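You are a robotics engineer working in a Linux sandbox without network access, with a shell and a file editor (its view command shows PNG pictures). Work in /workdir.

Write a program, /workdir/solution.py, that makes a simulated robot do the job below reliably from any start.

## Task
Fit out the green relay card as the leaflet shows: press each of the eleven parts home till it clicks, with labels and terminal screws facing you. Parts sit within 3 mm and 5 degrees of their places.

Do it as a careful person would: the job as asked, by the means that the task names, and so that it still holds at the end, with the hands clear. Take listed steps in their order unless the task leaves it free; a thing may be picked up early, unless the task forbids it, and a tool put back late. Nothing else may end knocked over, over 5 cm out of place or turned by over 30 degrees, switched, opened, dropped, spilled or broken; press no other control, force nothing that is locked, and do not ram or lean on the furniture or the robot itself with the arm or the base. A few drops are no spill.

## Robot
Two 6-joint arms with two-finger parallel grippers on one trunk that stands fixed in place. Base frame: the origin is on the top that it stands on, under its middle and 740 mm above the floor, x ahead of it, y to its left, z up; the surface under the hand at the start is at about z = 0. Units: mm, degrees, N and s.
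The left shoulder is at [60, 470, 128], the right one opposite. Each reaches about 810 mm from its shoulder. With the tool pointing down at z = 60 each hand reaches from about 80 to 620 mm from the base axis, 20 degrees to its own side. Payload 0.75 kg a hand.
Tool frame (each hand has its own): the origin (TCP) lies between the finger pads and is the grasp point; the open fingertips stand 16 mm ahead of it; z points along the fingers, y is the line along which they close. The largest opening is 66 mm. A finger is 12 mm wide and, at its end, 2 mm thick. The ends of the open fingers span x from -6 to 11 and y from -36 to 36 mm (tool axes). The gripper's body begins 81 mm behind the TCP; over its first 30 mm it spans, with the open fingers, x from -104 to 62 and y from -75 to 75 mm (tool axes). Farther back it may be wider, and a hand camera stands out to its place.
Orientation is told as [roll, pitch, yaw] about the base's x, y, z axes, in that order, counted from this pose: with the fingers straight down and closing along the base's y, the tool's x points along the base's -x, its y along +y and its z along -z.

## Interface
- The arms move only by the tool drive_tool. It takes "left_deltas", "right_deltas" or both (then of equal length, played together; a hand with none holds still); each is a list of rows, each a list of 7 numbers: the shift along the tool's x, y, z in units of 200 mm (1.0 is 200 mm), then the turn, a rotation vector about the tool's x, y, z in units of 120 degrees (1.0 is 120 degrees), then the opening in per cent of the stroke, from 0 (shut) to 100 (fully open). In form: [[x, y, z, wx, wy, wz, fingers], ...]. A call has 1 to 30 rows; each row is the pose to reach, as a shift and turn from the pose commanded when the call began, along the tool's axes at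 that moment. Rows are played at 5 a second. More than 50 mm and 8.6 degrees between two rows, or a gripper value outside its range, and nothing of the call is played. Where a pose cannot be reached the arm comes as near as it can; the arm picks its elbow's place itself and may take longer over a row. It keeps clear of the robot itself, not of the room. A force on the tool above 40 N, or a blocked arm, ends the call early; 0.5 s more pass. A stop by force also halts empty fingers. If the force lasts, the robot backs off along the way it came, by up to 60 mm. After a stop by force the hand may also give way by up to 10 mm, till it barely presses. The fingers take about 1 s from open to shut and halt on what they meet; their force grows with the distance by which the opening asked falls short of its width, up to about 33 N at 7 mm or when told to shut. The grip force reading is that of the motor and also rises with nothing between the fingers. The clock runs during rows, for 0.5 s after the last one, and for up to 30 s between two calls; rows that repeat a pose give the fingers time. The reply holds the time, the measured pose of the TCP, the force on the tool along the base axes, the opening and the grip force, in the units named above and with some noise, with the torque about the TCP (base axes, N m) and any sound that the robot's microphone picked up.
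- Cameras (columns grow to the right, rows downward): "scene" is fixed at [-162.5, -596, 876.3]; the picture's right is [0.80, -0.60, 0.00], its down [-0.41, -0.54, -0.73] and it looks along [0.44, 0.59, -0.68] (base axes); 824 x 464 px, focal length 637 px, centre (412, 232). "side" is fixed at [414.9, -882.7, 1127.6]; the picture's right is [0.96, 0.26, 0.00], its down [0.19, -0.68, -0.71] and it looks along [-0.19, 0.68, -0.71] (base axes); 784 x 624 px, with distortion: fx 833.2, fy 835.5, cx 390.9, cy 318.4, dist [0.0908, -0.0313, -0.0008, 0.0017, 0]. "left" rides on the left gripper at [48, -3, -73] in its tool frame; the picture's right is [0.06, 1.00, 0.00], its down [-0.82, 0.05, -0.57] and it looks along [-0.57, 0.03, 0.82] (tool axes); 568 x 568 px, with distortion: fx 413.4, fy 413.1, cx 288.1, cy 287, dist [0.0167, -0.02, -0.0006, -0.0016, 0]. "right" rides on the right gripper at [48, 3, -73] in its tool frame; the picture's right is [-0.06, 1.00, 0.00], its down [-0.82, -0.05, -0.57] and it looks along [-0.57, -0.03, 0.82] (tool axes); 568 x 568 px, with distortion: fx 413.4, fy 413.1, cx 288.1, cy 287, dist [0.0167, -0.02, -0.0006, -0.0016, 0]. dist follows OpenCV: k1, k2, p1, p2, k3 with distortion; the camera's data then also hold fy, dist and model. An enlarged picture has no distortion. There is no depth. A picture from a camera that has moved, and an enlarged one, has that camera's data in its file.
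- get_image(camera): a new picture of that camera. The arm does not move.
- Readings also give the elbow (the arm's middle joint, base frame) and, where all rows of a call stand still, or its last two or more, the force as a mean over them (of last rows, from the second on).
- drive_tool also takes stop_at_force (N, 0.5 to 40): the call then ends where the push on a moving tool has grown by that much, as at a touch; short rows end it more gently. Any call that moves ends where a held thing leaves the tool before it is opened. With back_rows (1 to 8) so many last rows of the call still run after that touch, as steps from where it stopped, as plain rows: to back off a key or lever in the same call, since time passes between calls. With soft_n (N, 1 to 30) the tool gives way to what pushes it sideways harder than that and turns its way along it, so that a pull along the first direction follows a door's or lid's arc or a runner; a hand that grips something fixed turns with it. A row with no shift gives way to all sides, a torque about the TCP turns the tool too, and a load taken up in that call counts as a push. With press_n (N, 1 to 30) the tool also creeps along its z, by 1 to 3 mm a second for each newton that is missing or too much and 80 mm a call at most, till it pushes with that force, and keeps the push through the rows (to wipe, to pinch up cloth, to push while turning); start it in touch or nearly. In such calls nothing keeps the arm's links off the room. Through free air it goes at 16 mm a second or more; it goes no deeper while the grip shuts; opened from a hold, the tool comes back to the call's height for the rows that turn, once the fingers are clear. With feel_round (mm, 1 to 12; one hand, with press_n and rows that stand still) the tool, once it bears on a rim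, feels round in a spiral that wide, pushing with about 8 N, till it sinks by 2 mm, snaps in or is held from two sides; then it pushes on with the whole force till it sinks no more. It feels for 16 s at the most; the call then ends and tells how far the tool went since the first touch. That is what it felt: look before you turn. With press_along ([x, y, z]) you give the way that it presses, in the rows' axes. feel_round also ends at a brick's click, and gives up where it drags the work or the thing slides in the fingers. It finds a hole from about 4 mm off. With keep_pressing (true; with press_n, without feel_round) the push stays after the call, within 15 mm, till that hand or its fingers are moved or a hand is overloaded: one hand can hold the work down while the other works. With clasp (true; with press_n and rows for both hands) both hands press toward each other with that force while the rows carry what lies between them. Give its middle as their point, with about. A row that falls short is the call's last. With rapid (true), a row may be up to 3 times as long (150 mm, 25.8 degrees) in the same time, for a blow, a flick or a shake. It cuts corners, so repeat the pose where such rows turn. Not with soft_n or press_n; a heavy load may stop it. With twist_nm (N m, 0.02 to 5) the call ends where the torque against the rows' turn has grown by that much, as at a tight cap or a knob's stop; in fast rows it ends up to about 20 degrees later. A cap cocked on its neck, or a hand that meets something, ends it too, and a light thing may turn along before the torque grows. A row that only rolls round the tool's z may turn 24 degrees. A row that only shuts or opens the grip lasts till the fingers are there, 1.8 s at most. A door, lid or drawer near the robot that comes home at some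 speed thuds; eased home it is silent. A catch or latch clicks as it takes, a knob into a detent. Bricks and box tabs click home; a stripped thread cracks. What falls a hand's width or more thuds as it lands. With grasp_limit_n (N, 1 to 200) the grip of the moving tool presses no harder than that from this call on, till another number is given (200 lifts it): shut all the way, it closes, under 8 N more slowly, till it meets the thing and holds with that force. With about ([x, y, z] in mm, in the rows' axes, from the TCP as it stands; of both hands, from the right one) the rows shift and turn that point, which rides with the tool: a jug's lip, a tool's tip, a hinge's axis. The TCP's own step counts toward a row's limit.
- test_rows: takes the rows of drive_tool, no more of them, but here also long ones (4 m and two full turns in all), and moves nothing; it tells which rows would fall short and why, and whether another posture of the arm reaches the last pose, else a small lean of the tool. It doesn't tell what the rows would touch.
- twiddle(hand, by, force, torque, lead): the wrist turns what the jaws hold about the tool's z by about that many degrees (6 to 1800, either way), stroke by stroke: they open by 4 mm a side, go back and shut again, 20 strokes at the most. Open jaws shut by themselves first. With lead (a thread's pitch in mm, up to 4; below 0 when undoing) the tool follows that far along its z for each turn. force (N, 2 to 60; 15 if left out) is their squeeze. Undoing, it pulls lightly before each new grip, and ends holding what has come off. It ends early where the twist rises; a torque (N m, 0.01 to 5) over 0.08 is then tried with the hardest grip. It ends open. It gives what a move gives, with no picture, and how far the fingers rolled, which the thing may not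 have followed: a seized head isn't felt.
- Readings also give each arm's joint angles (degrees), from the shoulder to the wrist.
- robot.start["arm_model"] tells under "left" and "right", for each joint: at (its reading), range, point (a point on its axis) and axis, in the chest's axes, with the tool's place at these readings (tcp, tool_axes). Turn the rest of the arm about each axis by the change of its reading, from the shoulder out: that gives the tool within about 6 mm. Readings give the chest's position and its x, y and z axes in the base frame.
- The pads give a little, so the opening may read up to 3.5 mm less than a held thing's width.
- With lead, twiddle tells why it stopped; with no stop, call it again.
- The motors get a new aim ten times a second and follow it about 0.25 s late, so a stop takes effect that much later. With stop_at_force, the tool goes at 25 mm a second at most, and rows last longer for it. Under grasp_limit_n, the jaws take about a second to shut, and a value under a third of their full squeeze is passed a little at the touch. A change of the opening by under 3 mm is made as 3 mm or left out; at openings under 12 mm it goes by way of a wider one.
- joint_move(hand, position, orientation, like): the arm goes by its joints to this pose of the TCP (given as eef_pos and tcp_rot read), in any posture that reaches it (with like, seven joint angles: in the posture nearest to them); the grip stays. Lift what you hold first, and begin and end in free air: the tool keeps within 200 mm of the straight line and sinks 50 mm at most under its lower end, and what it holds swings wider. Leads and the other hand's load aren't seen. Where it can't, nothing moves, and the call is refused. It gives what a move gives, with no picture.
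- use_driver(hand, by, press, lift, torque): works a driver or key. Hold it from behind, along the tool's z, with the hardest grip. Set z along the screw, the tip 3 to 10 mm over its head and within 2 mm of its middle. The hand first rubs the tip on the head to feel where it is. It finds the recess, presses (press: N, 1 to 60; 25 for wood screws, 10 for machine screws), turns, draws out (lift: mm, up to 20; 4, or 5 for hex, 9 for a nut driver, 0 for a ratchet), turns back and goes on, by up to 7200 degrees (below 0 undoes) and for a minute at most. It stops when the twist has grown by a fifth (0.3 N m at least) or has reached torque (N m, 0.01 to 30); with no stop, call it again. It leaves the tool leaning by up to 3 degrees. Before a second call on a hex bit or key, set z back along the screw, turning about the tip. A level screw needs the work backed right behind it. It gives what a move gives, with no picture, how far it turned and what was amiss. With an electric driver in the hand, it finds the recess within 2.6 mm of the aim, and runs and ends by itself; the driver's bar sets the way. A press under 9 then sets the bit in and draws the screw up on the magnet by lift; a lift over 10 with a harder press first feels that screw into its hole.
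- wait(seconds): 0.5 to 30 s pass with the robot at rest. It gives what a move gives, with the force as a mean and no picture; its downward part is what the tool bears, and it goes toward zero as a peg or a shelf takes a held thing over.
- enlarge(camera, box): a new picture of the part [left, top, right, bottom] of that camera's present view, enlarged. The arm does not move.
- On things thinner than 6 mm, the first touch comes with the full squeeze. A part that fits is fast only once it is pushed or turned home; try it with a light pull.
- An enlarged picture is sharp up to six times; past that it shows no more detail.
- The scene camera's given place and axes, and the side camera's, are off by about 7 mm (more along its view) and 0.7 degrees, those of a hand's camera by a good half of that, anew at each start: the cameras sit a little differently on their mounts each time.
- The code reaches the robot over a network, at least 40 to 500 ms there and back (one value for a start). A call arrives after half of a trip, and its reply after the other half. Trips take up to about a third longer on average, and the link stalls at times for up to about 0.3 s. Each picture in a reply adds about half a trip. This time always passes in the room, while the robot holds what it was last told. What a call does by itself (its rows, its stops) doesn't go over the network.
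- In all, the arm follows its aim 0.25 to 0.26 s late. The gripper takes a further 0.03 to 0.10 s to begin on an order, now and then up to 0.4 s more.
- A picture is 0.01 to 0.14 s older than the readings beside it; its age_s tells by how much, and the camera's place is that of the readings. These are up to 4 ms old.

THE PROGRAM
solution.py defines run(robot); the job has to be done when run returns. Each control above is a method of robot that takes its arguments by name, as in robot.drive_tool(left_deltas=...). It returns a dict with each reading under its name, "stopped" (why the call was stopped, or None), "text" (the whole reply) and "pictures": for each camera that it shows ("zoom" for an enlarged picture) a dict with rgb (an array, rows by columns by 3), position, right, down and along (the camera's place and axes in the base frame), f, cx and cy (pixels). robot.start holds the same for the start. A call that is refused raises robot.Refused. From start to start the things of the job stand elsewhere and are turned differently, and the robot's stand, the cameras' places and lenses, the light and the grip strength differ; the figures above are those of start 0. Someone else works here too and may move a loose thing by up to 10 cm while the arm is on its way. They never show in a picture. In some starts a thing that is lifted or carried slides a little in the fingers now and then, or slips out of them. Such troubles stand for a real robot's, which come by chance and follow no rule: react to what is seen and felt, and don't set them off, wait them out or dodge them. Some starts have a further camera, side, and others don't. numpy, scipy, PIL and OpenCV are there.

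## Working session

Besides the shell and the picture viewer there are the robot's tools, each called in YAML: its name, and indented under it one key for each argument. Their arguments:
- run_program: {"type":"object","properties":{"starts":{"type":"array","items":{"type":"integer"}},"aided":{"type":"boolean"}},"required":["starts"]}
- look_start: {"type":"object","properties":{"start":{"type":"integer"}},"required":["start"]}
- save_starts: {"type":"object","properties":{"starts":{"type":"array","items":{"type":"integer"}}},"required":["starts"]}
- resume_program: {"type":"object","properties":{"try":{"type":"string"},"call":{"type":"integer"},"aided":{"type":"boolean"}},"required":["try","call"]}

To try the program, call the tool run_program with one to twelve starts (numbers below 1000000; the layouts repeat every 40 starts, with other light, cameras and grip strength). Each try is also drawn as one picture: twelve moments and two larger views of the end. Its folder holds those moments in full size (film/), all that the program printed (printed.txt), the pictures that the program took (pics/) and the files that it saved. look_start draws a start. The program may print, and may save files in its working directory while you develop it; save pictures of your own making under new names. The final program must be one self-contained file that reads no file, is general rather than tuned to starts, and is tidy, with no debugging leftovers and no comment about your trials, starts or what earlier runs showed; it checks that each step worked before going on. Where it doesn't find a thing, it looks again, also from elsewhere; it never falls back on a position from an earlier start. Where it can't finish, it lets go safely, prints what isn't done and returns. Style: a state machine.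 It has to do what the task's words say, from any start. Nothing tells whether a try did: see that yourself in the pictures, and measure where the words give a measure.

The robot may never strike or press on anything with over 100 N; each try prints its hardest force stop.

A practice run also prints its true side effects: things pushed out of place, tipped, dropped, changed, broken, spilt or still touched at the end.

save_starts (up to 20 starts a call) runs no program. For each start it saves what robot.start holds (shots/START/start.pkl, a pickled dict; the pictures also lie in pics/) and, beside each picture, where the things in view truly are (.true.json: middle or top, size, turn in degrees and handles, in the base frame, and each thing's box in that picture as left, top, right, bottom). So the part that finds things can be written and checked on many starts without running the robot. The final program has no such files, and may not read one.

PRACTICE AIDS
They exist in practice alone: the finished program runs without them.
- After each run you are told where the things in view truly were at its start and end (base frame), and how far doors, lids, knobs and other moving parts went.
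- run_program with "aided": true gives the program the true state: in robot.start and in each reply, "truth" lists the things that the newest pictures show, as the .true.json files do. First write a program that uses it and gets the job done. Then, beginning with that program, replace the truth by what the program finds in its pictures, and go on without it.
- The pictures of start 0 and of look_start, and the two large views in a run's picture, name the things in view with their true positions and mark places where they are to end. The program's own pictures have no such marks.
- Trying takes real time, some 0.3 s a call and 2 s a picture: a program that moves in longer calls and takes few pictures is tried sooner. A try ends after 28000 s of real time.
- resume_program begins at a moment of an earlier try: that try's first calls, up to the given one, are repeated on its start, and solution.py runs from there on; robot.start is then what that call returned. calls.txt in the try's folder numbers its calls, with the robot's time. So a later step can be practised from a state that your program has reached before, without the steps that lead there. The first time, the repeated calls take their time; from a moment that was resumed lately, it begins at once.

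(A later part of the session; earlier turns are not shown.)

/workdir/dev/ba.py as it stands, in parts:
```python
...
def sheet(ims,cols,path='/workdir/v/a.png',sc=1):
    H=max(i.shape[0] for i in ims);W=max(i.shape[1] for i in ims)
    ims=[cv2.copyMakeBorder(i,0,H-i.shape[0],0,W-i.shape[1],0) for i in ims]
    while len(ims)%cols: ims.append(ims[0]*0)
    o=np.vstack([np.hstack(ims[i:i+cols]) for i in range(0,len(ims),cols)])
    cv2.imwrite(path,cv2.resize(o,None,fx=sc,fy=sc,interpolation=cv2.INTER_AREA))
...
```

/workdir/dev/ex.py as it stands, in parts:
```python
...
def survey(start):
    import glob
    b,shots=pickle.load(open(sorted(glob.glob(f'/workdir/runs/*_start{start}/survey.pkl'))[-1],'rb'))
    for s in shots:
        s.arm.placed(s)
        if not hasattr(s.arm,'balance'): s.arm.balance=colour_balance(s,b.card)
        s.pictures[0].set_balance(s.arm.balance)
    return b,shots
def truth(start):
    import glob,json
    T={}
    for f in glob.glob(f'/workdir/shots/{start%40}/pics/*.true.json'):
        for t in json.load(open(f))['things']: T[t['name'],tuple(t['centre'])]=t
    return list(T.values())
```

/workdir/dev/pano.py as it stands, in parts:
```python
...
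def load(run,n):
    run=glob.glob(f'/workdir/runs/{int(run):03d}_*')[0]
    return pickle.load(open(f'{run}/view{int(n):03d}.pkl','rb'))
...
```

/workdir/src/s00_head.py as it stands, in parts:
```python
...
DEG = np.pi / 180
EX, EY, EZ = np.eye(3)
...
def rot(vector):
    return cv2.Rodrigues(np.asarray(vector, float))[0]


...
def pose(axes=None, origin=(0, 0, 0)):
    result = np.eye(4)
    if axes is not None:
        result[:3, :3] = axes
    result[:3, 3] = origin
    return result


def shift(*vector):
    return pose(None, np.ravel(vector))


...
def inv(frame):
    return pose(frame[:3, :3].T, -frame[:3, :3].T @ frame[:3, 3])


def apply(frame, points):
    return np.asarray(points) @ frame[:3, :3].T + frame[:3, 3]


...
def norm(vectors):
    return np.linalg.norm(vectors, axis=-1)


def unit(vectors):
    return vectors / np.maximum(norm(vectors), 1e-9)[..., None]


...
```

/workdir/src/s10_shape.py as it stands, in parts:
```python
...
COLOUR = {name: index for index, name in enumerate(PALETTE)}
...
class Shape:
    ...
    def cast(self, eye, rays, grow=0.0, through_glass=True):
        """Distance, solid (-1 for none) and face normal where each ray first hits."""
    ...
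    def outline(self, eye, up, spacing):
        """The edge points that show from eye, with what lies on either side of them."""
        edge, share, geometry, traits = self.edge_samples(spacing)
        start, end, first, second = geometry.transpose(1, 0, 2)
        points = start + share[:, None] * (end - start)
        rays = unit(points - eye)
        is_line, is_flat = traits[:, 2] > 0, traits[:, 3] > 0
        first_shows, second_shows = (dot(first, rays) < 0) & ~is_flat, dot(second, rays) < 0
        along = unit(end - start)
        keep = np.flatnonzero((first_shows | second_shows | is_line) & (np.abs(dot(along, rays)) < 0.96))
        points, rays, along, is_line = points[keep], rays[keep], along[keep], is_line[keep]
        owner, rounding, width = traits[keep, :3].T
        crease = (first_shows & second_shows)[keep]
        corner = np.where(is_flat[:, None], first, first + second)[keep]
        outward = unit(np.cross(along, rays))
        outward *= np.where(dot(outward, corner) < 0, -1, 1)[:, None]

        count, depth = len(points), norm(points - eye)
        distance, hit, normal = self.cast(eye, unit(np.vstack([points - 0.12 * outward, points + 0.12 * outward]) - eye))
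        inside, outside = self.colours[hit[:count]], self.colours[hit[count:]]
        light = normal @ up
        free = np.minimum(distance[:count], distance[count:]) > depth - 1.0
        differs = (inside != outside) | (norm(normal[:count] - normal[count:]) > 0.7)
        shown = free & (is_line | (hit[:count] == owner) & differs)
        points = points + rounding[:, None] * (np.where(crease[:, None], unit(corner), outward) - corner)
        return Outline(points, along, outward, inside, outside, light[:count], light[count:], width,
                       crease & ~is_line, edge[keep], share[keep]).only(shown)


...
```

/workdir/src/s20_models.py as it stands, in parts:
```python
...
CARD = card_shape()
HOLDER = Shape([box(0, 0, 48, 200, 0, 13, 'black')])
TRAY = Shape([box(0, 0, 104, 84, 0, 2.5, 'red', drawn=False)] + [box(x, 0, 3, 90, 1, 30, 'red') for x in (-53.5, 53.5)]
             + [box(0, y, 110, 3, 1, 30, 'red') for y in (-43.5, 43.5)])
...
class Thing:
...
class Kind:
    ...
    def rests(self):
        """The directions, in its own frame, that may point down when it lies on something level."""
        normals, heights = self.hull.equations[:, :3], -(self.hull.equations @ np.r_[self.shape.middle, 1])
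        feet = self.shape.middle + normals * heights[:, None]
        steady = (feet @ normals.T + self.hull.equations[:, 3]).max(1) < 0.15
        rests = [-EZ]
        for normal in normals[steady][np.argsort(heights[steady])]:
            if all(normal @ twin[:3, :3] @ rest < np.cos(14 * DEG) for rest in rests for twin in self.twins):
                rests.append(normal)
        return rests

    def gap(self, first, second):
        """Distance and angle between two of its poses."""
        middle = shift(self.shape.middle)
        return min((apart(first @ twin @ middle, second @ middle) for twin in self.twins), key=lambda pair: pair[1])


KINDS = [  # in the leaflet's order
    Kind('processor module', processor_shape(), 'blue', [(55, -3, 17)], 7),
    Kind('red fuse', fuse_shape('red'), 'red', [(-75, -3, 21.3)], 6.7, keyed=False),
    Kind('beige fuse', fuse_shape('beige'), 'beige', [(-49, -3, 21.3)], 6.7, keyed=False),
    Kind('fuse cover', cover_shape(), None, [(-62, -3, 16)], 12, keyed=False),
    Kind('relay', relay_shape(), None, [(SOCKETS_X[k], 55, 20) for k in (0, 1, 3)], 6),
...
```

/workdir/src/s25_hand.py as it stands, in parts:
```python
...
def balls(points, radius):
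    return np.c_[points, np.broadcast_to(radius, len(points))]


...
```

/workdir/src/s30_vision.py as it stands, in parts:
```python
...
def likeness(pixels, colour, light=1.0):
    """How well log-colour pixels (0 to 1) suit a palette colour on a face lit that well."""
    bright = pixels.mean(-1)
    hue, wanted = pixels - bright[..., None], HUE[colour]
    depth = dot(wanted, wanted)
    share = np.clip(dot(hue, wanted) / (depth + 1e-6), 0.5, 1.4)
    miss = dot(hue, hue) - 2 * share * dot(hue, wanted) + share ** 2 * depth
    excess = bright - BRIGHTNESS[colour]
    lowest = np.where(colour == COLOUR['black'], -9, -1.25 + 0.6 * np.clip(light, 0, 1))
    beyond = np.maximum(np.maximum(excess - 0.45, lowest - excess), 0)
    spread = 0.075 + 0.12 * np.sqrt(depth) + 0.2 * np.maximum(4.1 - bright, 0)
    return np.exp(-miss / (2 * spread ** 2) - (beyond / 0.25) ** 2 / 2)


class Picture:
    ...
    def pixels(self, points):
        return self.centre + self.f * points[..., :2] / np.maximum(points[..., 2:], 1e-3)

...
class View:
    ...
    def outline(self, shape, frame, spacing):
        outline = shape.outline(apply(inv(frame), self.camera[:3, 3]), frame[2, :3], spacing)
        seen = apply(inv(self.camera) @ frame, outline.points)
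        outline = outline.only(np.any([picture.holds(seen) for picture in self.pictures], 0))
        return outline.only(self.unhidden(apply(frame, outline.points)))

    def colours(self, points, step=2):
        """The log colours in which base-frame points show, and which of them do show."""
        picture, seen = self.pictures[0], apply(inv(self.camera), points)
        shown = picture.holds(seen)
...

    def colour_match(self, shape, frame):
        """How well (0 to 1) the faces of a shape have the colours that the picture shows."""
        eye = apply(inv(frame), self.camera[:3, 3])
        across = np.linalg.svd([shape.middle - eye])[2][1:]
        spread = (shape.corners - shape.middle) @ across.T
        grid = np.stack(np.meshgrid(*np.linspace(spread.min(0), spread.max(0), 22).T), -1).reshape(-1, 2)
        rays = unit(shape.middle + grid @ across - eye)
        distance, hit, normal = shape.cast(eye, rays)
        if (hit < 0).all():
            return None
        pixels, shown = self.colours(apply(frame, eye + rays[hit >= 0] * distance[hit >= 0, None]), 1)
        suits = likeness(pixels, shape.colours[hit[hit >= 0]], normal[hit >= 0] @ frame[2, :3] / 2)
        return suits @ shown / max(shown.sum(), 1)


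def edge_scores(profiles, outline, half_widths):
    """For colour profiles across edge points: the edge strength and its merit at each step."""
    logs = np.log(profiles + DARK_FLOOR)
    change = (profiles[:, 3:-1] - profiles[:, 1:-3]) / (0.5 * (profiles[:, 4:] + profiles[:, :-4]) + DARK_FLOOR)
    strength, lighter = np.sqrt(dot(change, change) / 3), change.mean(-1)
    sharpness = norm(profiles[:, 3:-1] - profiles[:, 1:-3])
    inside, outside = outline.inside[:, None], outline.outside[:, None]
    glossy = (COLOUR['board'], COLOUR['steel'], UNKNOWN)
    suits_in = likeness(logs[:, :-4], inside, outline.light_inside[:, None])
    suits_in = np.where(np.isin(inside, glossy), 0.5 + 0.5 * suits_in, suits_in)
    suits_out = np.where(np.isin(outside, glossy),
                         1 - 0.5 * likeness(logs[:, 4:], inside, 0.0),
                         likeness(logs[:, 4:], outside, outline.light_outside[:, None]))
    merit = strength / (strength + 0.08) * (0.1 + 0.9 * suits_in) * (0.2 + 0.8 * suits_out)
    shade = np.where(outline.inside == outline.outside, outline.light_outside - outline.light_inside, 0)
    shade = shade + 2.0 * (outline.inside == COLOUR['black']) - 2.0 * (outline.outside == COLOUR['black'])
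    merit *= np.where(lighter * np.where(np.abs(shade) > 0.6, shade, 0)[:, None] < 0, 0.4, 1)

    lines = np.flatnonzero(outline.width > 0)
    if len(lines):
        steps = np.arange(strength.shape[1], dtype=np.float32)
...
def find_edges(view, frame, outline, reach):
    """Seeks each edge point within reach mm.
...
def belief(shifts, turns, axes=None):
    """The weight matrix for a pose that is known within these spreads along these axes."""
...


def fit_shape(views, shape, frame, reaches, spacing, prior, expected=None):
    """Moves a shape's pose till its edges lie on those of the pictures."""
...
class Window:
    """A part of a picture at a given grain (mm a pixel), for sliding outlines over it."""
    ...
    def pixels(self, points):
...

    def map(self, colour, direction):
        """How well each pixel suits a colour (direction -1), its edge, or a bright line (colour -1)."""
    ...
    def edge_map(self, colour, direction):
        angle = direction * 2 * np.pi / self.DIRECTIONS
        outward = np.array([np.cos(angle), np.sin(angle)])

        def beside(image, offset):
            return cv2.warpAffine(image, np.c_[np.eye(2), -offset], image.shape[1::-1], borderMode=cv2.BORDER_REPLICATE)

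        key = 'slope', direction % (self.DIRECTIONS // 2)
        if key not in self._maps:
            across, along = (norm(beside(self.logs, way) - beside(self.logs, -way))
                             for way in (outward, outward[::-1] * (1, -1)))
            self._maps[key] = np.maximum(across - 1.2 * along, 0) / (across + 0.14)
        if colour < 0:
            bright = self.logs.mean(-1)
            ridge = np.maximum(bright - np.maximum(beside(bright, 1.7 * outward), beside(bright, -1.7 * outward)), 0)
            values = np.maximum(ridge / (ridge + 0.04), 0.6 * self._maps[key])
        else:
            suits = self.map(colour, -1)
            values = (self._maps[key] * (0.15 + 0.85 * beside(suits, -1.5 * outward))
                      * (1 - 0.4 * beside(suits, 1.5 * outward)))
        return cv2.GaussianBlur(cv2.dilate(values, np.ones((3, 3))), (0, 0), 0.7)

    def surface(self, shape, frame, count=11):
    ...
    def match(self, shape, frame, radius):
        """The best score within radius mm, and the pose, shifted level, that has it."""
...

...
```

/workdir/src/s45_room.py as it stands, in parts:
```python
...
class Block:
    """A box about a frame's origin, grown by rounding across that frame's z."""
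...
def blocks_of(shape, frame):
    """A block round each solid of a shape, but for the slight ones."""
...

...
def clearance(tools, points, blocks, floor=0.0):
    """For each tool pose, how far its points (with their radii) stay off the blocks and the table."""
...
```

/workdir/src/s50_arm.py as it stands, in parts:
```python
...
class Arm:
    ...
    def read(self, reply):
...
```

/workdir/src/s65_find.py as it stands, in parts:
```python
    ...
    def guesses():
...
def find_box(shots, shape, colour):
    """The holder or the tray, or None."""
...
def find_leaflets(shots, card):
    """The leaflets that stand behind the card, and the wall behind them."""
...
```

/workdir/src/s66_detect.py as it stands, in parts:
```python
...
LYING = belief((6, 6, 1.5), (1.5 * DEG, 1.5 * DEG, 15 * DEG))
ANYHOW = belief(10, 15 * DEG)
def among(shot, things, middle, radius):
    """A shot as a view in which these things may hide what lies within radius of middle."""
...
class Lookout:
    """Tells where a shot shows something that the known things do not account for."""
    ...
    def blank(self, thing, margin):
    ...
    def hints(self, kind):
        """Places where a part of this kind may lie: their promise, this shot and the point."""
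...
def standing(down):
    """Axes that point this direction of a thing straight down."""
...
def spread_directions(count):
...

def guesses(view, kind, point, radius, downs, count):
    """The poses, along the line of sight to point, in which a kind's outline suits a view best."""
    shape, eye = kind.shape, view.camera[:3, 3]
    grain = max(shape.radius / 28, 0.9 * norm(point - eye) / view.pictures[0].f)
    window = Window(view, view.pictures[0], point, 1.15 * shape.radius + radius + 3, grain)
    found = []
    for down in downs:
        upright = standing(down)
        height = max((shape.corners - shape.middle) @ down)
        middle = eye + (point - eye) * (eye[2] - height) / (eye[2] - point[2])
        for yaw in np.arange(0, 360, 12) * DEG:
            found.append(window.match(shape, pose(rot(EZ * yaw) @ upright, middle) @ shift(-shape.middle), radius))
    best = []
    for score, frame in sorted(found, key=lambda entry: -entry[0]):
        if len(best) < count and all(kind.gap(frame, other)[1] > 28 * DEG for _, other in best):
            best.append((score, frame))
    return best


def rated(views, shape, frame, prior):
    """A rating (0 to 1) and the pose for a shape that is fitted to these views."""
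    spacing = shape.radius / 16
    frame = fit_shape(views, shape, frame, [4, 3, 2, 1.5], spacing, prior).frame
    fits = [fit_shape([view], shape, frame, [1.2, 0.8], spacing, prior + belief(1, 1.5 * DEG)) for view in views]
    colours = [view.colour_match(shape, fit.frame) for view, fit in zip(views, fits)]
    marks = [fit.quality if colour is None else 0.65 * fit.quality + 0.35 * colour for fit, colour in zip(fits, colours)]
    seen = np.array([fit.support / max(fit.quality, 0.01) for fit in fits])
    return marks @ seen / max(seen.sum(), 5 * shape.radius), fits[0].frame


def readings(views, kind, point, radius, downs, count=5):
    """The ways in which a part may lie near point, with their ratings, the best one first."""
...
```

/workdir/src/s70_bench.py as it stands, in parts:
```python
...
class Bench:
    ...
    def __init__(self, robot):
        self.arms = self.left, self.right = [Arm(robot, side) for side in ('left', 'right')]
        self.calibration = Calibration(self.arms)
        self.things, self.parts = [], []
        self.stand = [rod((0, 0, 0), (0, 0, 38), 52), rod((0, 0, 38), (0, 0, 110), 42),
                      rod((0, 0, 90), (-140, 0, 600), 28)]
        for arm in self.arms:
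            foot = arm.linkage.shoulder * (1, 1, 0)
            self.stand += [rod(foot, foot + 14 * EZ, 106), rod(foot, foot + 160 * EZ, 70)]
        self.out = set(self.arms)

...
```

```bash
cd /workdir && cat >> src/s66_detect.py <<'E'


def best_views(shots, things, middle, radius, count):
    """The views that show a place best."""
    probes = middle + radius * 0.7 * spread_directions(12) * (1, 1, 0.3)
    views = [among(shot, things, middle, radius + 10) for shot in shots]
    worth = np.array([view.colours(probes)[1].mean() ** 2 / norm(view.camera[:3, 3] - middle) for view in views])
    return [views[index] for index in np.argsort(-worth)[:count] if worth[index] > 0.5 * worth.max()]


def candidates(lookouts, things, kind, tries):
    """Where parts of a kind seem to lie: ratings and poses, the best one first."""
    found, tried = [], []
    radius = kind.shape.radius
    for _, shot, point in sorted((hint for lookout in lookouts for hint in lookout.hints(kind)), key=lambda hint: -hint[0]):
        eye = shot.camera[:3, 3]
        if any(norm(np.cross(place - eye, unit(point - eye))) < reach for place, reach in tried):
            continue
        view = among(shot, things, point, 2 * radius)
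        ways = readings([view], kind, point, 0.75 * radius, kind.rests())
        middle = apply(ways[0][1], kind.shape.middle)
        if ways[0][0] > 0.4:
            views = best_views([lookout.shot for lookout in lookouts], things, middle, radius, 3) or [view]
            ways = [rated(views, kind.shape, frame, prior) for _, frame in ways[:3] for prior in (LYING, ANYHOW)]
        found.append(max(ways, key=lambda way: way[0]))
        tried.append((middle, 1.1 * radius) if found[-1][0] > 0.62 else (point, 0.5 * radius))
        if len(found) >= tries or sum(rating > 0.7 for rating, _ in found) >= len(kind.seats):
            break
    return sorted(found, key=lambda way: -way[0])
E
cat > dev/t_det.py <<'E'
from ex import *
for st in map(int,sys.argv[1:]):
    b,shots=survey(st); t0=time.time(); T=truth(st)
    things=[Thing(CARD,b.card),find_box(shots,HOLDER,'black'),find_box(shots,TRAY,'red')]+find_leaflets(shots,b.card)
    L=[Lookout(s,things) for s in shots]; o=[]; parts=[]; nf=len(things)
    for kind in sorted(KINDS,key=lambda k:(k.colour is None,'cover' in k.name)):
        tr=np.array([t['centre'] for t in T if kind.name in t['name']]); tl=np.array([t['tilt'] for t in T if kind.name in t['name']]); got=[]; o.append(kind.name[:4].strip()+':')
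        for r,F in candidates(L,things,kind,5+2*len(kind.seats)+8*(kind.colour is None)):
            g=Thing(kind.shape,F)
            if any(norm(g.middle-h.middle)<25 for h in got): continue
            d=norm(tr-g.middle); ok=d.min()<15; dt=abs(np.arccos(F[2,2])/DEG-tl[d.argmin()])
            if len(got)==len(kind.seats): o[-1]+=f"({r:.2f}{'TRUE' if ok else ''})"; break
            got.append(g); parts.append((kind.name,F,r)); o[-1]+=f"{r:.2f}{'' if ok else 'WRONG'}{f'T{dt:.0f}' if 10<dt and not('cover' in kind.name and dt>170) else ''} ".replace('0.','.')
        for g in got:
            things.append(g)
            for l in L: l.blank(g,3)
    print(st,nf,round(time.time()-t0),''.join(o),flush=True)
    pickle.dump(([t.frame for t in things[:nf]],parts),open(f'/tmp/det{st}.pkl','wb'))
E
cd dev; export OMP_NUM_THREADS=1 OPENBLAS_NUM_THREADS=1; python t_det.py 0 1 8 13 16 19 >/tmp/a & python t_det.py 22 26 30 34 37 39 >/tmp/b; wait; cat /tmp/a /tmp/b
```

```text
0 6 40 proc:.74 red:.76 beig:.62 (0.52)time:.81 gree:.79 oran:.62 (0.13)rela:.72 .64 .62 (0.46)grey:.66 (0.56)fuse:.73 
1 6 39 proc:.68 (0.57)red:.74 beig:.76 time:.71 gree:.78 oran:.54T167 (0.08)rela:.74 .69 .58WRONGT165 (0.52TRUE)grey:.79 (0.59)fuse:.77 (0.42)
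8 6 36 proc:.74 red:.82 beig:.83 time:.75 gree:.65T152 (0.57)oran:.63 (0.37)rela:.77 .71 .66 (0.62)grey:.86 fuse:.77WRONGT165 (0.61TRUE)
13 6 48 proc:.68 (0.42)red:.74 beig:.78 time:.81 gree:.61T176 (0.51)oran:.63T175 (0.21)rela:.64 .62 .60WRONGT172 (0.55)grey:.75 (0.54)fuse:.56WRONGT89 (0.56TRUE)
16 6 54 proc:.62 (0.38)red:.69 (0.65)beig:.74 time:.68 (0.14)gree:.67 (0.45)oran:.62T171 (0.28)rela:.66 .55 .55 (0.49)grey:.67WRONG (0.66TRUE)fuse:.72 (0.30)
19 6 48 proc:.61 (0.45)red:.64 (0.40)beig:.72T129 time:.76 gree:.62 (0.57)oran:.57 (0.38)rela:.78 .71 .56WRONGT175 (0.55TRUE)grey:.78WRONGT87 fuse:.66 (0.65)
22 6 41 proc:.69 (0.44)red:.79 beig:.74 time:.70 gree:.76 oran:.60T175 (0.35)rela:.73 .70 .60 (0.49)grey:.83 fuse:.75WRONGT99 (0.58TRUE)
26 6 47 proc:.63 (0.40)red:.74 beig:.72 (0.35)time:.70 gree:.61 (0.49)oran:.63T168 (0.61)rela:.74 .70 .67 (0.47)grey:.80 fuse:.58 (0.51)
30 6 49 proc:.64 (0.42)red:.65 (0.50)beig:.48WRONGT72 (0.35)time:.62 (0.01)gree:.78 oran:.59T175 (0.37)rela:.71 .66 .59 (0.52)grey:.83 fuse:.55 (0.44)
34 6 33 proc:.73 red:.58WRONGT23 (0.56)beig:.70 (0.36)time:.84 gree:.74 oran:.60T171 (0.22)rela:.76 .74 .67WRONGT95 (0.58TRUE)grey:.74 (0.63)fuse:.73 (0.46)
37 6 37 proc:.71 red:.79 beig:.76 time:.78 gree:.69 (0.61)oran:.61T174 (0.28)rela:.80 .71 .66 (0.52)grey:.70 fuse:.46 (0.44)
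39 6 41 proc:.66 (0.41)red:.82 beig:.83 time:.77 gree:.77 oran:.82 rela:.73 .71WRONGT176 .68 (0.68TRUE)grey:.75 (0.64)fuse:.81WRONG (0.51TRUE)
```

```bash
cd /workdir/dev && cat >> ex.py <<'E'
def crop(view,items,size=230,half=None,reach=.8,label=''):
    pic=view.pictures[0]; shape,F=items[0]; c=apply(inv(view.camera)@F,shape.middle); r=pic.f*(half or 1.5*shape.radius)/c[2]; at=pic.pixels(c); sc=size/2/r
    im=cv2.warpAffine(pic.rgb[:,:,::-1],np.array([[sc,0,size/2-sc*at[0]],[0,sc,size/2-sc*at[1]]]),(size,size),flags=cv2.INTER_CUBIC)
    for shape,frame in items:
        o=view.outline(shape,frame,shape.radius/12 if shape.radius<50 else 2)
        if not len(o.points): continue
        uv=(pic.pixels(apply(inv(view.camera)@frame,o.points))-at)*sc+size/2
        pl,m,g=find_edges(view,frame,o,reach); e=dot(pl,apply(frame,o.points)-view.camera[:3,3]); ok=(m>.2)&(np.abs(e)<np.hypot(.3,.7*g))
        for q,good in zip(uv,ok): cv2.circle(im,(int(q[0]*16),int(q[1]*16)),12,(0,255,255) if good else (255,0,255),-1,cv2.LINE_AA,4)
    cv2.putText(im,label,(2,12),0,.42,(0,0,0),3); cv2.putText(im,label,(2,12),0,.42,(255,255,255),1)
    return im
KIND={k.name:k for k in KINDS}
E
cat > t_show.py <<'E'
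from ex import *
ims=[]
for a in sys.argv[1:]:
    st,name,i=(a.split(':')+['0'])[:3]; st=int(st); b,shots=survey(st); fr,parts=pickle.load(open(f'/tmp/det{st}.pkl','rb'))
    things=[Thing(s,f) for s,f in zip([CARD,HOLDER,TRAY,LEAFLET],fr)]
    n,F,r=[p for p in parts if p[0].startswith(name)][int(i)]; k=KIND[n]
    for v in (best_views(shots,things,apply(F,k.shape.middle),k.shape.radius,3)*2)[:2]:
        f=fit_shape([v],k.shape,F,[1.2,.8],k.shape.radius/16,belief(1,1.5*DEG)); c=v.colour_match(k.shape,f.frame)
        ims.append(crop(v,[(k.shape,f.frame)],label=f'{a} {r:.2f} q{f.quality:.2f} c{c or 0:.2f}'))
ba.sheet(ims,8)
E
python t_show.py 1:oran 1:rela:2 8:green 8:fuse 13:green 13:oran 13:rela:2 13:fuse 16:grey 16:rela:1 19:grey 19:beig 22:fuse 34:rela:2 39:fuse 19:proc 30:time 37:fuse 30:rela:2 19:red
```

```text
(no output)
```

View /workdir/v/a.png

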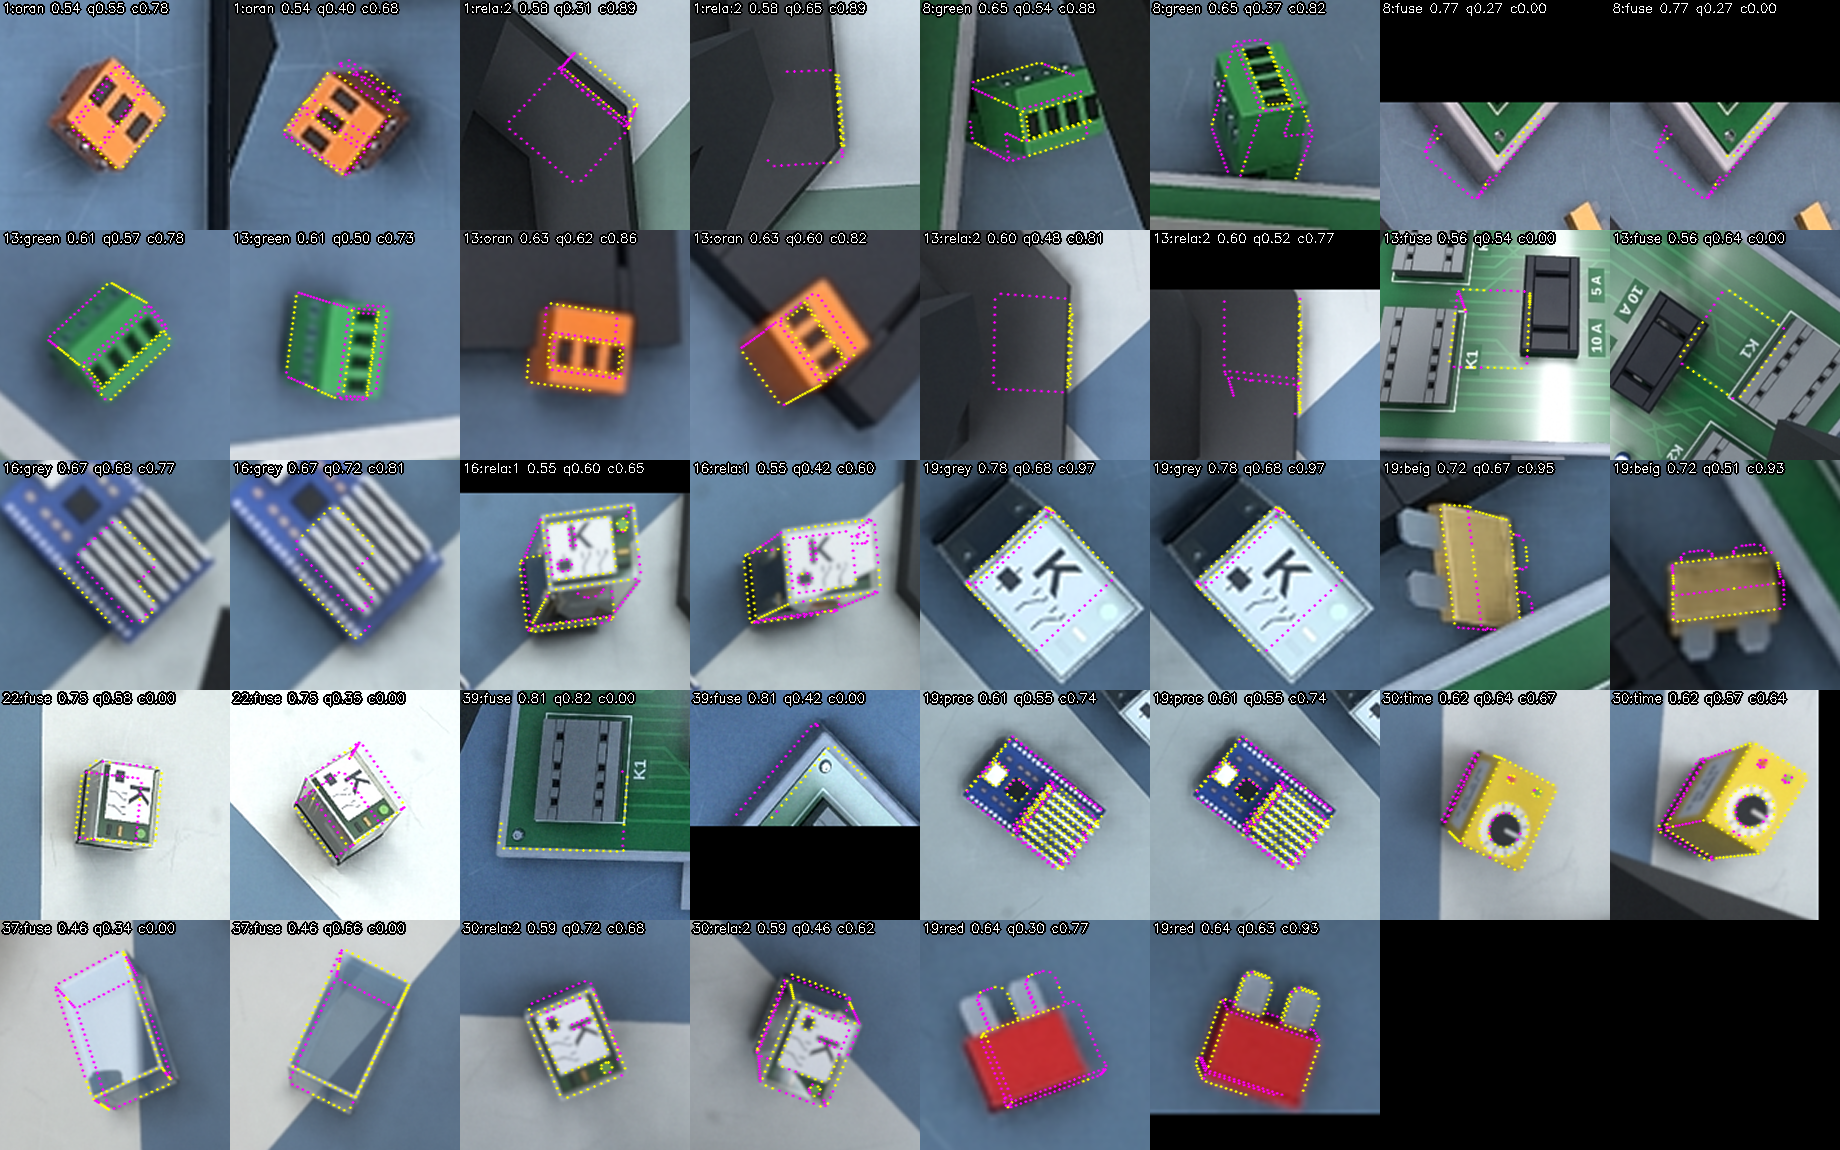

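```bash
cd /workdir && python - <<'E'
p='src/s30_vision.py'; s=open(p).read()
s=s.replace('''    lowest = np.where(colour == COLOUR['black'], -9, -1.25 + 0.6 * np.clip(light, 0, 1))
''','''    black = colour == COLOUR['black']
    lowest = np.where(black, -9, -1.25 + 0.6 * np.clip(light, 0, 1))
''').replace("spread = 0.075 + 0.12 * np.sqrt(depth) +","spread = 0.075 + 0.1 * black + 0.12 * np.sqrt(depth) +")
s=s.replace('''    suits_in = np.where(np.isin(inside, glossy), 0.5 + 0.5 * suits_in, suits_in)
''','''    suits_in = np.where(np.isin(inside, glossy), 0.5 + 0.5 * suits_in, suits_in)
    darker = np.clip((logs[:, 4:] - logs[:, :-4]).max(-1) / 0.6, 0, 0.9)
    suits_in = np.maximum(suits_in, darker * (inside == COLOUR['black']) * ~np.isin(outside, glossy))
''')
open(p,'w').write(s)
p='src/s66_detect.py'; s=open(p).read()
s=s.replace("[1.2, 0.8], spacing, prior + belief(1, 1.5 * DEG))","[2.5, 1.5, 0.8], spacing, belief(2, 1.5 * DEG))")
s=s.replace('''def candidates(lookouts, things, kind, tries):''','''def fits_in(kind, frame, blocks):
    """Whether a part could lie there: on something, and not inside anything."""
    shape = kind.shape
    points = np.vstack([shape.corners, shape.middle + 0.5 * (shape.corners - shape.middle), shape.middle])
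    return -9 < clearance(frame, balls(points, 0), blocks)[0] < 9


def candidates(lookouts, things, blocks, kind, tries):''')
s=s.replace('''        found.append(max(ways, key=lambda way: way[0]))
''','''        found.append(max(((rating * fits_in(kind, frame, blocks), frame) for rating, frame in ways), key=lambda way: way[0]))
''')
open(p,'w').write(s)
p='src/s70_bench.py'; s=open(p).read()
s=s.replace("rod(foot, foot + 14 * EZ, 106)","rod(foot, foot + 22 * EZ, 110)")
open(p,'w').write(s)
p='dev/t_det.py'; s=open(p).read()
s=s.replace("candidates(L,things,kind","candidates(L,things,b.stand+[rod((60,y,0),(60,y,22),110) for y in(470,-470)]+[k for t in things for k in blocks_of(t.shape,t.frame)]+[Block(t.frame@shift(t.shape.middle),(t.shape.high-t.shape.low)/2) for t in things[nf:]],kind")
open(p,'w').write(s)
E
cd dev; export OMP_NUM_THREADS=1 OPENBLAS_NUM_THREADS=1; python t_det.py 0 1 8 13 16 19 >/tmp/a & python t_det.py 22 26 30 34 37 39 >/tmp/b; wait; cat /tmp/a /tmp/b
```

```text
0 6 43 proc:.75 red:.76 beig:.73 time:.82 gree:.81 oran:.75 rela:.78 .71 .66WRONGT179 (0.65TRUE)grey:.68 (0.61)fuse:.74 (0.64)
1 6 31 proc:.70 red:.76 beig:.76 time:.74 gree:.78 oran:.73T12 rela:.79 .74 .56 (0.45)grey:.80 (0.53)fuse:.81 
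8 6 39 proc:.74 red:.82 beig:.83 time:.77 gree:.64T152 (0.56)oran:.77 rela:.79 .74 .67 (0.64)grey:.86 fuse:.63 (0.57)
13 6 52 proc:.69 (0.40)red:.74 beig:.84 time:.83 gree:.61T176 (0.52)oran:.62T177 (0.21)rela:.69 .65 .59 (0.39)grey:.80 (0.57)fuse:.57 (0.56)
16 6 58 proc:.63 (0.38)red:.70 (0.65)beig:.74 time:.71 gree:.67 (0.45)oran:.61T171 (0.28)rela:.72 .62 .60 (0.45)grey:.65 (0.65)fuse:.73 
19 6 46 proc:.63 (0.51)red:.64T13 (0.40)beig:.73T71 time:.78 gree:.73 oran:.71 rela:.81 .74 .60 (0.58)grey:.79 fuse:.67WRONGT89 (0.67TRUE)
22 6 52 proc:.69 (0.45)red:.80 beig:.76 time:.74 gree:.76 oran:.60T175 (0.35)rela:.77 .74 .63 (0.48)grey:.85 fuse:.63WRONGT92 (0.58TRUE)
26 6 28 proc:.64 (0.44)red:.80 beig:.82 (0.36)time:.74 gree:.80 oran:.65T167 (0.35)rela:.79 .75 .72 grey:.86 fuse:.73 
30 6 54 proc:.62 (0.39)red:.62 (0.52)beig:.47WRONGT22 (0.37)time:.69 (0.12)gree:.79 oran:.73 rela:.76 .71 .65 (0.59)grey:.85 fuse:.56 (0.49)
34 6 30 proc:.76 red:.59WRONGT33 (0.56)beig:.70 time:.85 gree:.82 oran:.77 rela:.77 .76 .62 (0.58)grey:.86 fuse:.73 
37 6 26 proc:.72 red:.79 beig:.80 time:.79 gree:.81 oran:.63T174 (0.28)rela:.81 .74 .71 grey:.71 fuse:.51 (0.44)
39 6 31 proc:.69 (0.46)red:.82 beig:.83 time:.79 gree:.82 oran:.82 rela:.79 .75 .72 grey:.76 fuse:.54WRONG (0.54TRUE)
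```

```bash
cd /workdir/dev && cat > t_dbg.py <<'E'
from ex import *
ims=[]
for a in sys.argv[1:]:
    st,name,i=(a.split(':')+['0'])[:3]; st=int(st); b,shots=survey(st); fr,parts=pickle.load(open(f'/tmp/det{st}.pkl','rb'))
    things=[Thing(s,f) for s,f in zip([CARD,HOLDER,TRAY,LEAFLET],fr)]
    k=[k for k in KINDS if k.name.startswith(name)][0]; P=np.array([t['centre'] for t in truth(st) if k.name in t['name']][int(i)])
    P=P+np.r_[fr[1][:2,3]-[t['centre'] for t in truth(st) if 'holder' in t['name']][0][:2],0]
    V=best_views(shots,things,P,k.shape.radius,3); v=V[0]
    for sc,F in guesses(v,k,P,.75*k.shape.radius,k.rests(),2)+guesses(v,k,P,.75*k.shape.radius,[-EZ],2):
        r,F=rated([v],k.shape,F,LYING); f=fit_shape([v],k.shape,F,[.8],k.shape.radius/16,belief(1,1.5*DEG)); c=v.colour_match(k.shape,f.frame)
        ims.append(crop(v,[(k.shape,f.frame)],label=f'{a} s{sc:.2f} q{f.quality:.2f} c{c or 0:.2f} m{rated(V,k.shape,F,LYING)[0]:.2f}'.replace('0.','.')))
ba.sheet(ims,8)
E
python t_dbg.py 22:oran 13:green 37:oran 16:oran 30:beig 34:red 39:fuse 22:fuse 13:fuse 30:fuse
```

```text
(no output)
```

View /workdir/v/a.png

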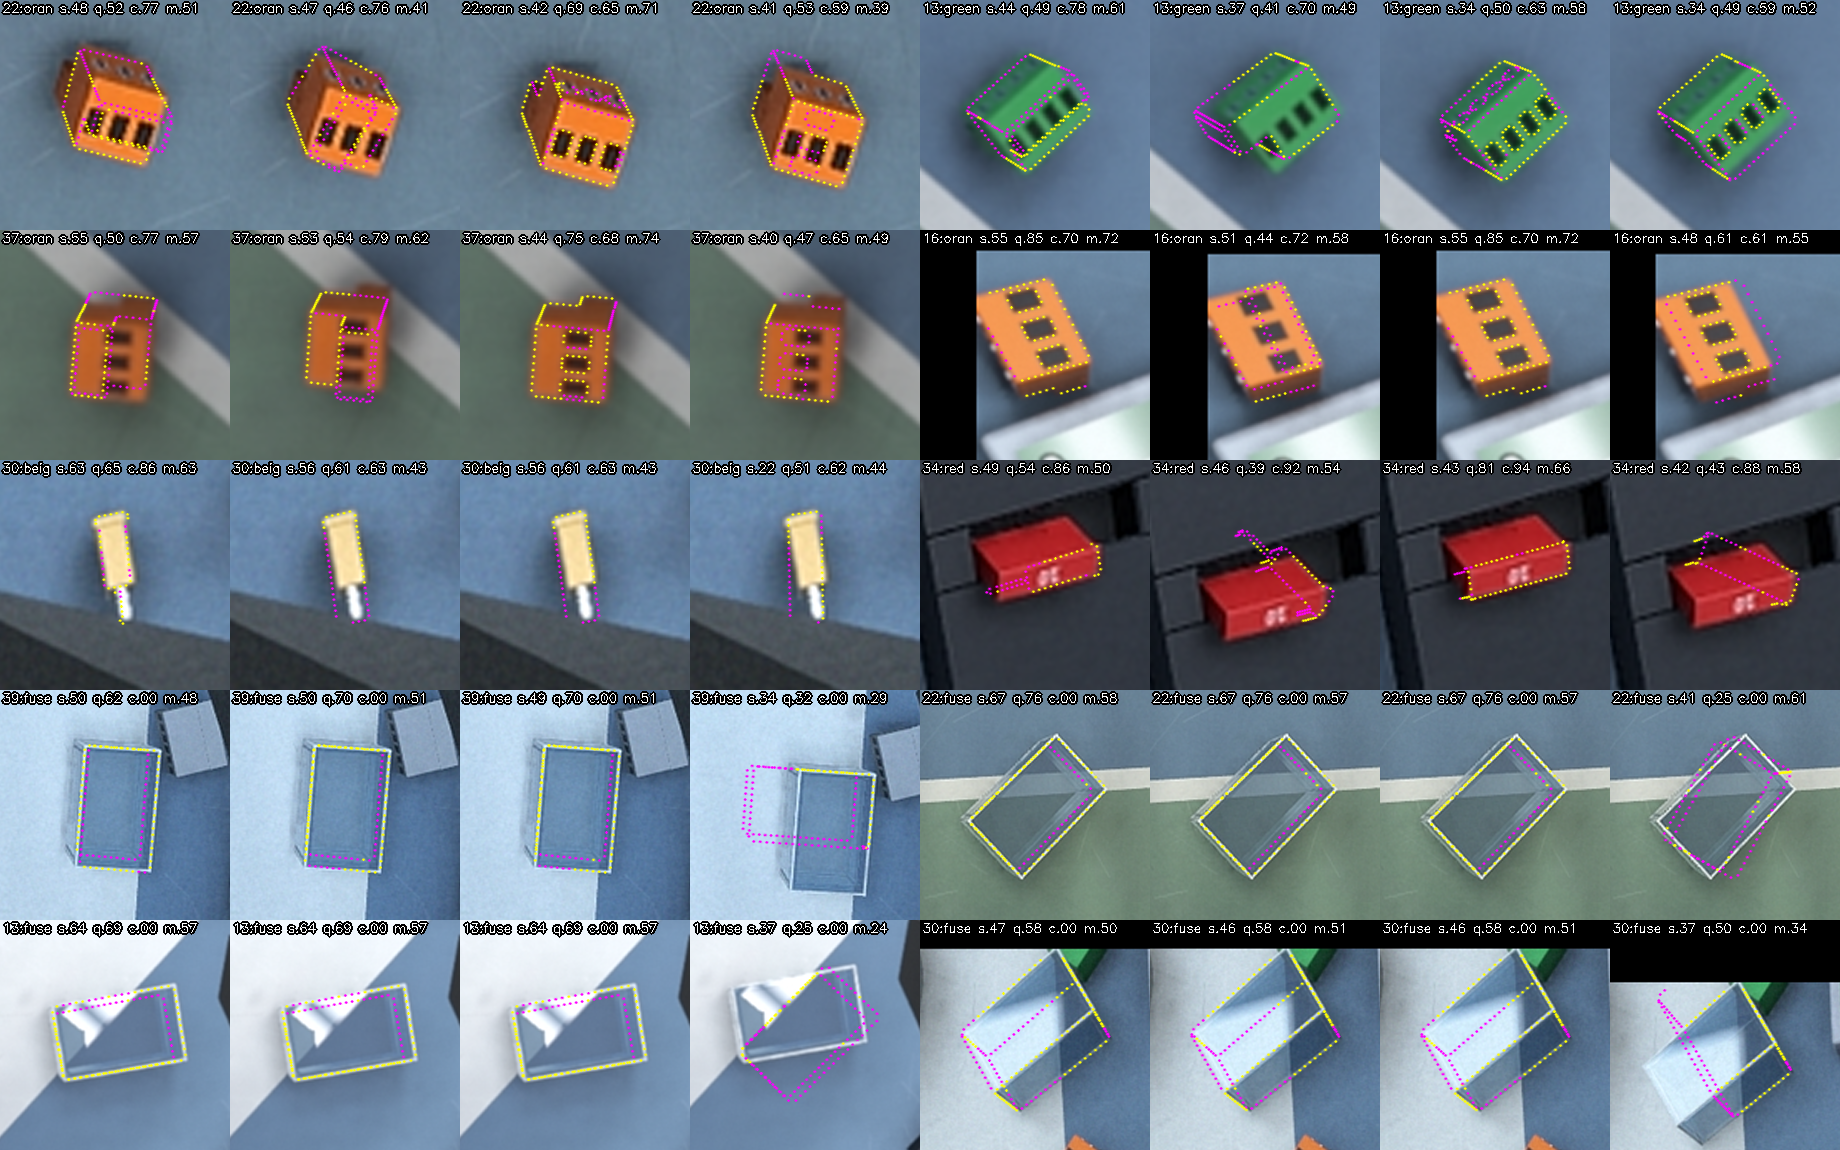

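```bash
cd /workdir && python - <<'E'
p='src/s10_shape.py'; s=open(p).read()
s=s.replace('''        differs = (inside''','''        if is_line.any() and not self.opaque.all():
            free[is_line] &= self.cast(eye, rays[is_line], 0, False)[0] > depth[is_line] - 4.0
        differs = (inside''')
open(p,'w').write(s)
p='src/s30_vision.py'; s=open(p).read()
s=s.replace('''            suits = self.map(colour, -1)
            values =''','''            suits = self.map(colour, -1)
            if colour == COLOUR['black']:
                strongest = self.logs.max(-1)
                suits = np.maximum(0.7 * suits, np.clip((cv2.dilate(strongest, np.ones((5, 5))) - strongest) / 0.5, 0, 0.9))
            values =''')
a=s.index("    def colour_match"); b=s.index("def edge_scores")
s=s[:a]+'''    def colour_match(self, shape, frame, colour=None):
        """How well (0 to 1) a shape has the colours that the picture shows, with none of colour left over."""
        eye = apply(inv(frame), self.camera[:3, 3])
        across = np.linalg.svd([shape.middle - eye])[2][1:]
        steps = np.linspace(-1.2, 1.2, 36) * shape.radius
        grid = shape.middle + np.stack(np.meshgrid(steps, steps), -1).reshape(-1, 2) @ across
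        rays = unit(grid - eye)
        distance, hit, normal = shape.cast(eye, rays)
        grid[hit >= 0] = eye + rays[hit >= 0] * distance[hit >= 0, None]
        pixels, shown = self.colours(apply(frame, grid), 1)
        inside = shown & (hit >= 0)
        suits = likeness(pixels, shape.colours[hit], normal @ frame[2, :3] / 2)
        left_over = 0
        if colour:
            beside = cv2.dilate((hit >= 0).reshape(36, 36).astype(np.uint8), np.ones((3, 3))).ravel() == 0
            left_over = (likeness(pixels, COLOUR[colour], 0.3)[beside] > 0.7).sum()
        return suits @ inside / (inside.sum() + min(left_over, inside.sum()) + 1)


'''+s[b:]
open(p,'w').write(s)
p='src/s66_detect.py'; s=open(p).read()
a=s.index("def guesses"); b=s.index("def best_views")
s=s[:a]+'''def guesses(view, kind, point, radius, downs, floor):
    """The poses, along the line of sight to point, in which a kind's outline suits a view best."""
    shape, eye = kind.shape, view.camera[:3, 3]
    heights = floor + ((shape.corners - shape.middle) @ np.transpose(downs)).max(0)
    middles = eye + np.outer(eye[2] - heights, point - eye) / (eye[2] - point[2])
    grain = max(shape.radius / 28, 0.9 * norm(point - eye) / view.pictures[0].f)
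    window = Window(view, view.pictures[0], middles[heights.argmax()], 1.15 * shape.radius + radius + 3, grain)
    found = []
    for down, middle in zip(downs, middles):
        upright = pose(standing(down)) @ shift(-shape.middle)
        turned = sorted((window.match(shape, pose(rot(EZ * yaw), middle) @ upright, radius)
                         for yaw in np.arange(0, 360, 12) * DEG), key=lambda entry: -entry[0])
        found += [(score - 0.015 * min(rank, 5), frame) for rank, (score, frame) in enumerate(turned)]
    return [frame for _, frame in distinct(kind, found, 7)]


def distinct(kind, ways, count):
    """The best few of these rated poses that differ in how the part is turned."""
    best = []
    for rating, frame in sorted(ways, key=lambda way: -way[0]):
        if len(best) < count and all(kind.gap(frame, other)[1] > 28 * DEG for _, other in best):
            best.append((rating, frame))
    return best


def rated(views, kind, frame, prior):
    """A rating (0 to 1) and the pose for a part that is fitted to these views."""
    shape, spacing = kind.shape, kind.shape.radius / 16
    frame = fit_shape(views, shape, frame, [4, 3, 2, 1.5], spacing, prior).frame
    fits = [fit_shape([view], shape, frame, [2.5, 1.5, 0.8], spacing, belief(2, 1.5 * DEG)) for view in views]
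    marks = np.array([fit.quality for fit in fits])
    if shape.opaque.any():
        marks += 0.35 * ([view.colour_match(shape, fit.frame, kind.colour) for view, fit in zip(views, fits)] - marks)
    seen = np.array([fit.support / max(fit.quality, 0.01) for fit in fits])
    return marks @ seen / max(seen.sum(), 4.5 * shape.radius * len(views)), frame


def readings(views, kind, point, radius, downs, floor=0.0):
    """The ways in which a part may lie near point, with their ratings, the best one first."""
    ways = [rated(views, kind, frame, ANYHOW if floor else LYING)
            for frame in guesses(views[0], kind, point, radius, downs, floor)]
    loose = [rated(views, kind, frame, ANYHOW) for _, frame in distinct(kind, ways, 3)]
    return distinct(kind, ways + [(rating - 0.04, frame) for rating, frame in loose], 4)


'''+s[b:]
s=s.replace("rated(views, kind.shape, frame, prior) for","rated(views, kind, frame, prior) for")
s=s.replace('''        ways = readings([view], kind, point, 0.75 * radius, kind.rests())
''','''        ways = readings([view], kind, point, 0.75 * radius, kind.rests(), 0.7 * floor_at(things, point))
''').replace('''def fits_in(''','''def floor_at(things, point):
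    """The height of what lies under a point."""
    above = np.r_[point[:2], 60]
    return max([0] + [60 - thing.shape.cast(apply(inv(thing.frame), above), -thing.frame[None, 2, :3])[0][0]
                      for thing in things if thing.shape in (CARD, HOLDER, TRAY)])


def fits_in(''')
open(p,'w').write(s)
p='src/s20_models.py'; s=open(p).read()
s=s.replace('''        rests = [-EZ]
        for normal in normals[steady][np.argsort(heights[steady])]:
''','''        steady &= self.shape.opaque.any() | (normals[:, 2] < 0.9)
        rests = [-EZ]
        for normal in normals[steady][np.argsort(heights[steady])]:
''')
open(p,'w').write(s)
E
cat > dev/t_det.py <<'E'
from ex import *
for st in map(int,sys.argv[1:]):
    b,shots=survey(st); t0=time.time(); T=truth(st)
    things=[Thing(CARD,b.card),find_box(shots,HOLDER,'black'),find_box(shots,TRAY,'red')]+find_leaflets(shots,b.card)
    L=[Lookout(s,things) for s in shots]; o=[]; parts=[]; nf=len(things)
    for least,tries in((.7,4),(.6,8),(.45,16)):
      o.append('|')
      for kind in sorted(KINDS,key=lambda k:(k.colour is None,'cover' in k.name)):
        n=len(kind.seats)-sum(p[0]==kind.name for p in parts)
        if not n: continue
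        tr=np.array([t['centre'] for t in T if kind.name in t['name']]); tl=np.array([t['tilt'] for t in T if kind.name in t['name']]); got=[]
        for r,F in candidates(L,things,b.stand+[rod((60,y,0),(60,y,22),110) for y in(470,-470)]+[k for t in things for k in blocks_of(t.shape,t.frame)]+[Block(t.frame@shift(t.shape.middle),(t.shape.high-t.shape.low)/2) for t in things[nf:]],kind,tries):
            g=Thing(kind.shape,F)
            if any(norm(g.middle-h.middle)<25 for h in got): continue
            d=norm(tr-g.middle); ok=d.min()<15; dt=abs(np.arccos(F[2,2])/DEG-tl[d.argmin()])
            if len(got)==n: o[-1]+=f"({r:.2f}{'TRUE' if ok else ''})"; break
            if r<least: break
            got.append(g); parts.append((kind.name,F,r)); o.append(f"{kind.name[:4].strip()}{r:.2f}{'' if ok else 'WRONG'}{f'T{dt:.0f}' if 12<dt else ''} ".replace('0.','.'))
        for g in got:
            things.append(g)
            for l in L: l.blank(g,3)
    print(st,nf,len(parts),round(time.time()-t0),''.join(o),flush=True)
    pickle.dump(([t.frame for t in things[:nf]],parts),open(f'/tmp/det{st}.pkl','wb'))
E
cd dev; export OMP_NUM_THREADS=1 OPENBLAS_NUM_THREADS=1; python t_det.py 0 1 8 13 16 19 >/tmp/a & python t_det.py 22 26 30 34 37 39 >/tmp/b; wait; cat /tmp/a /tmp/b
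```

```text
0 6 11 60 |red.76 beig.73 time.81 gree.81 oran.74 rela.79 rela.72 |proc.68 (0.60)rela.65 (0.37)grey.67 (0.53)fuse.86 |
1 6 11 65 |proc.70 red.78 beig.76 time.72 gree.78 rela.80 rela.75 fuse.98 (0.49)|grey.80 (0.59)|oran.59 (0.52)rela.56WRONGT172 (0.56TRUE)
8 6 11 38 |proc.74 red.81 beig.83 time.78 oran.77 rela.79 rela.76 grey.86 (0.65)fuse.74 (0.00)|gree.62 (0.54)rela.67 (0.40)|
13 6 11 62 |red.74 beig.82 time.78 oran.73 rela.71 |proc.68 (0.39)gree.61T176 (0.47)rela.66 rela.61 (0.34)grey.80 (0.55)fuse.65 (0.50)|
16 6 11 86 |beig.72 time.70 oran.72 rela.73 grey.72WRONG (0.55)|red.69 (0.38)gree.65 (0.42)rela.64 rela.61 (0.39)fuse.94 (0.37)|proc.66 (0.47)
19 6 11 62 |beig.73T71 time.76 gree.72 rela.83 rela.77 grey.78WRONGT86 (0.52)fuse.84 (0.36)|proc.62 (0.49)red.65T13 (0.50)rela.63 (0.37)|oran.59 (0.51)
22 6 11 49 |red.79 beig.76 time.75 gree.77 oran.70 rela.77 rela.75 grey.85 (0.65)fuse.82 (0.41)|proc.69 (0.42)rela.62 (0.28)|
26 6 11 45 |red.77 beig.82 (0.30)time.73 gree.74 rela.80 rela.74 rela.74 (0.35)grey.86 (0.65)fuse.79 (0.58)|proc.64 (0.45)oran.61T179 (0.45)|
30 6 11 68 |red.75 gree.78 oran.73 rela.78 |proc.64 (0.45)time.68 rela.71 rela.65 (0.39)grey.85 fuse.63 (0.54)|beig.61 (0.36)
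34 6 11 34 |proc.75 red.90 time.85 gree.80 oran.77 rela.79 rela.77 grey.85 (0.63)fuse.86 (0.53)|beig.70 (0.43)rela.63 (0.33)|
37 6 11 35 |proc.71 red.79 beig.80 time.79 gree.77 oran.74 rela.84 rela.74 rela.71 |grey.66 (0.52)fuse.65 (0.57)|
39 6 11 41 |red.82 beig.83 time.79 gree.81 oran.82 rela.79 rela.79 rela.72 grey.76 (0.56)|proc.68 (0.47)fuse.68 (0.58)|
```

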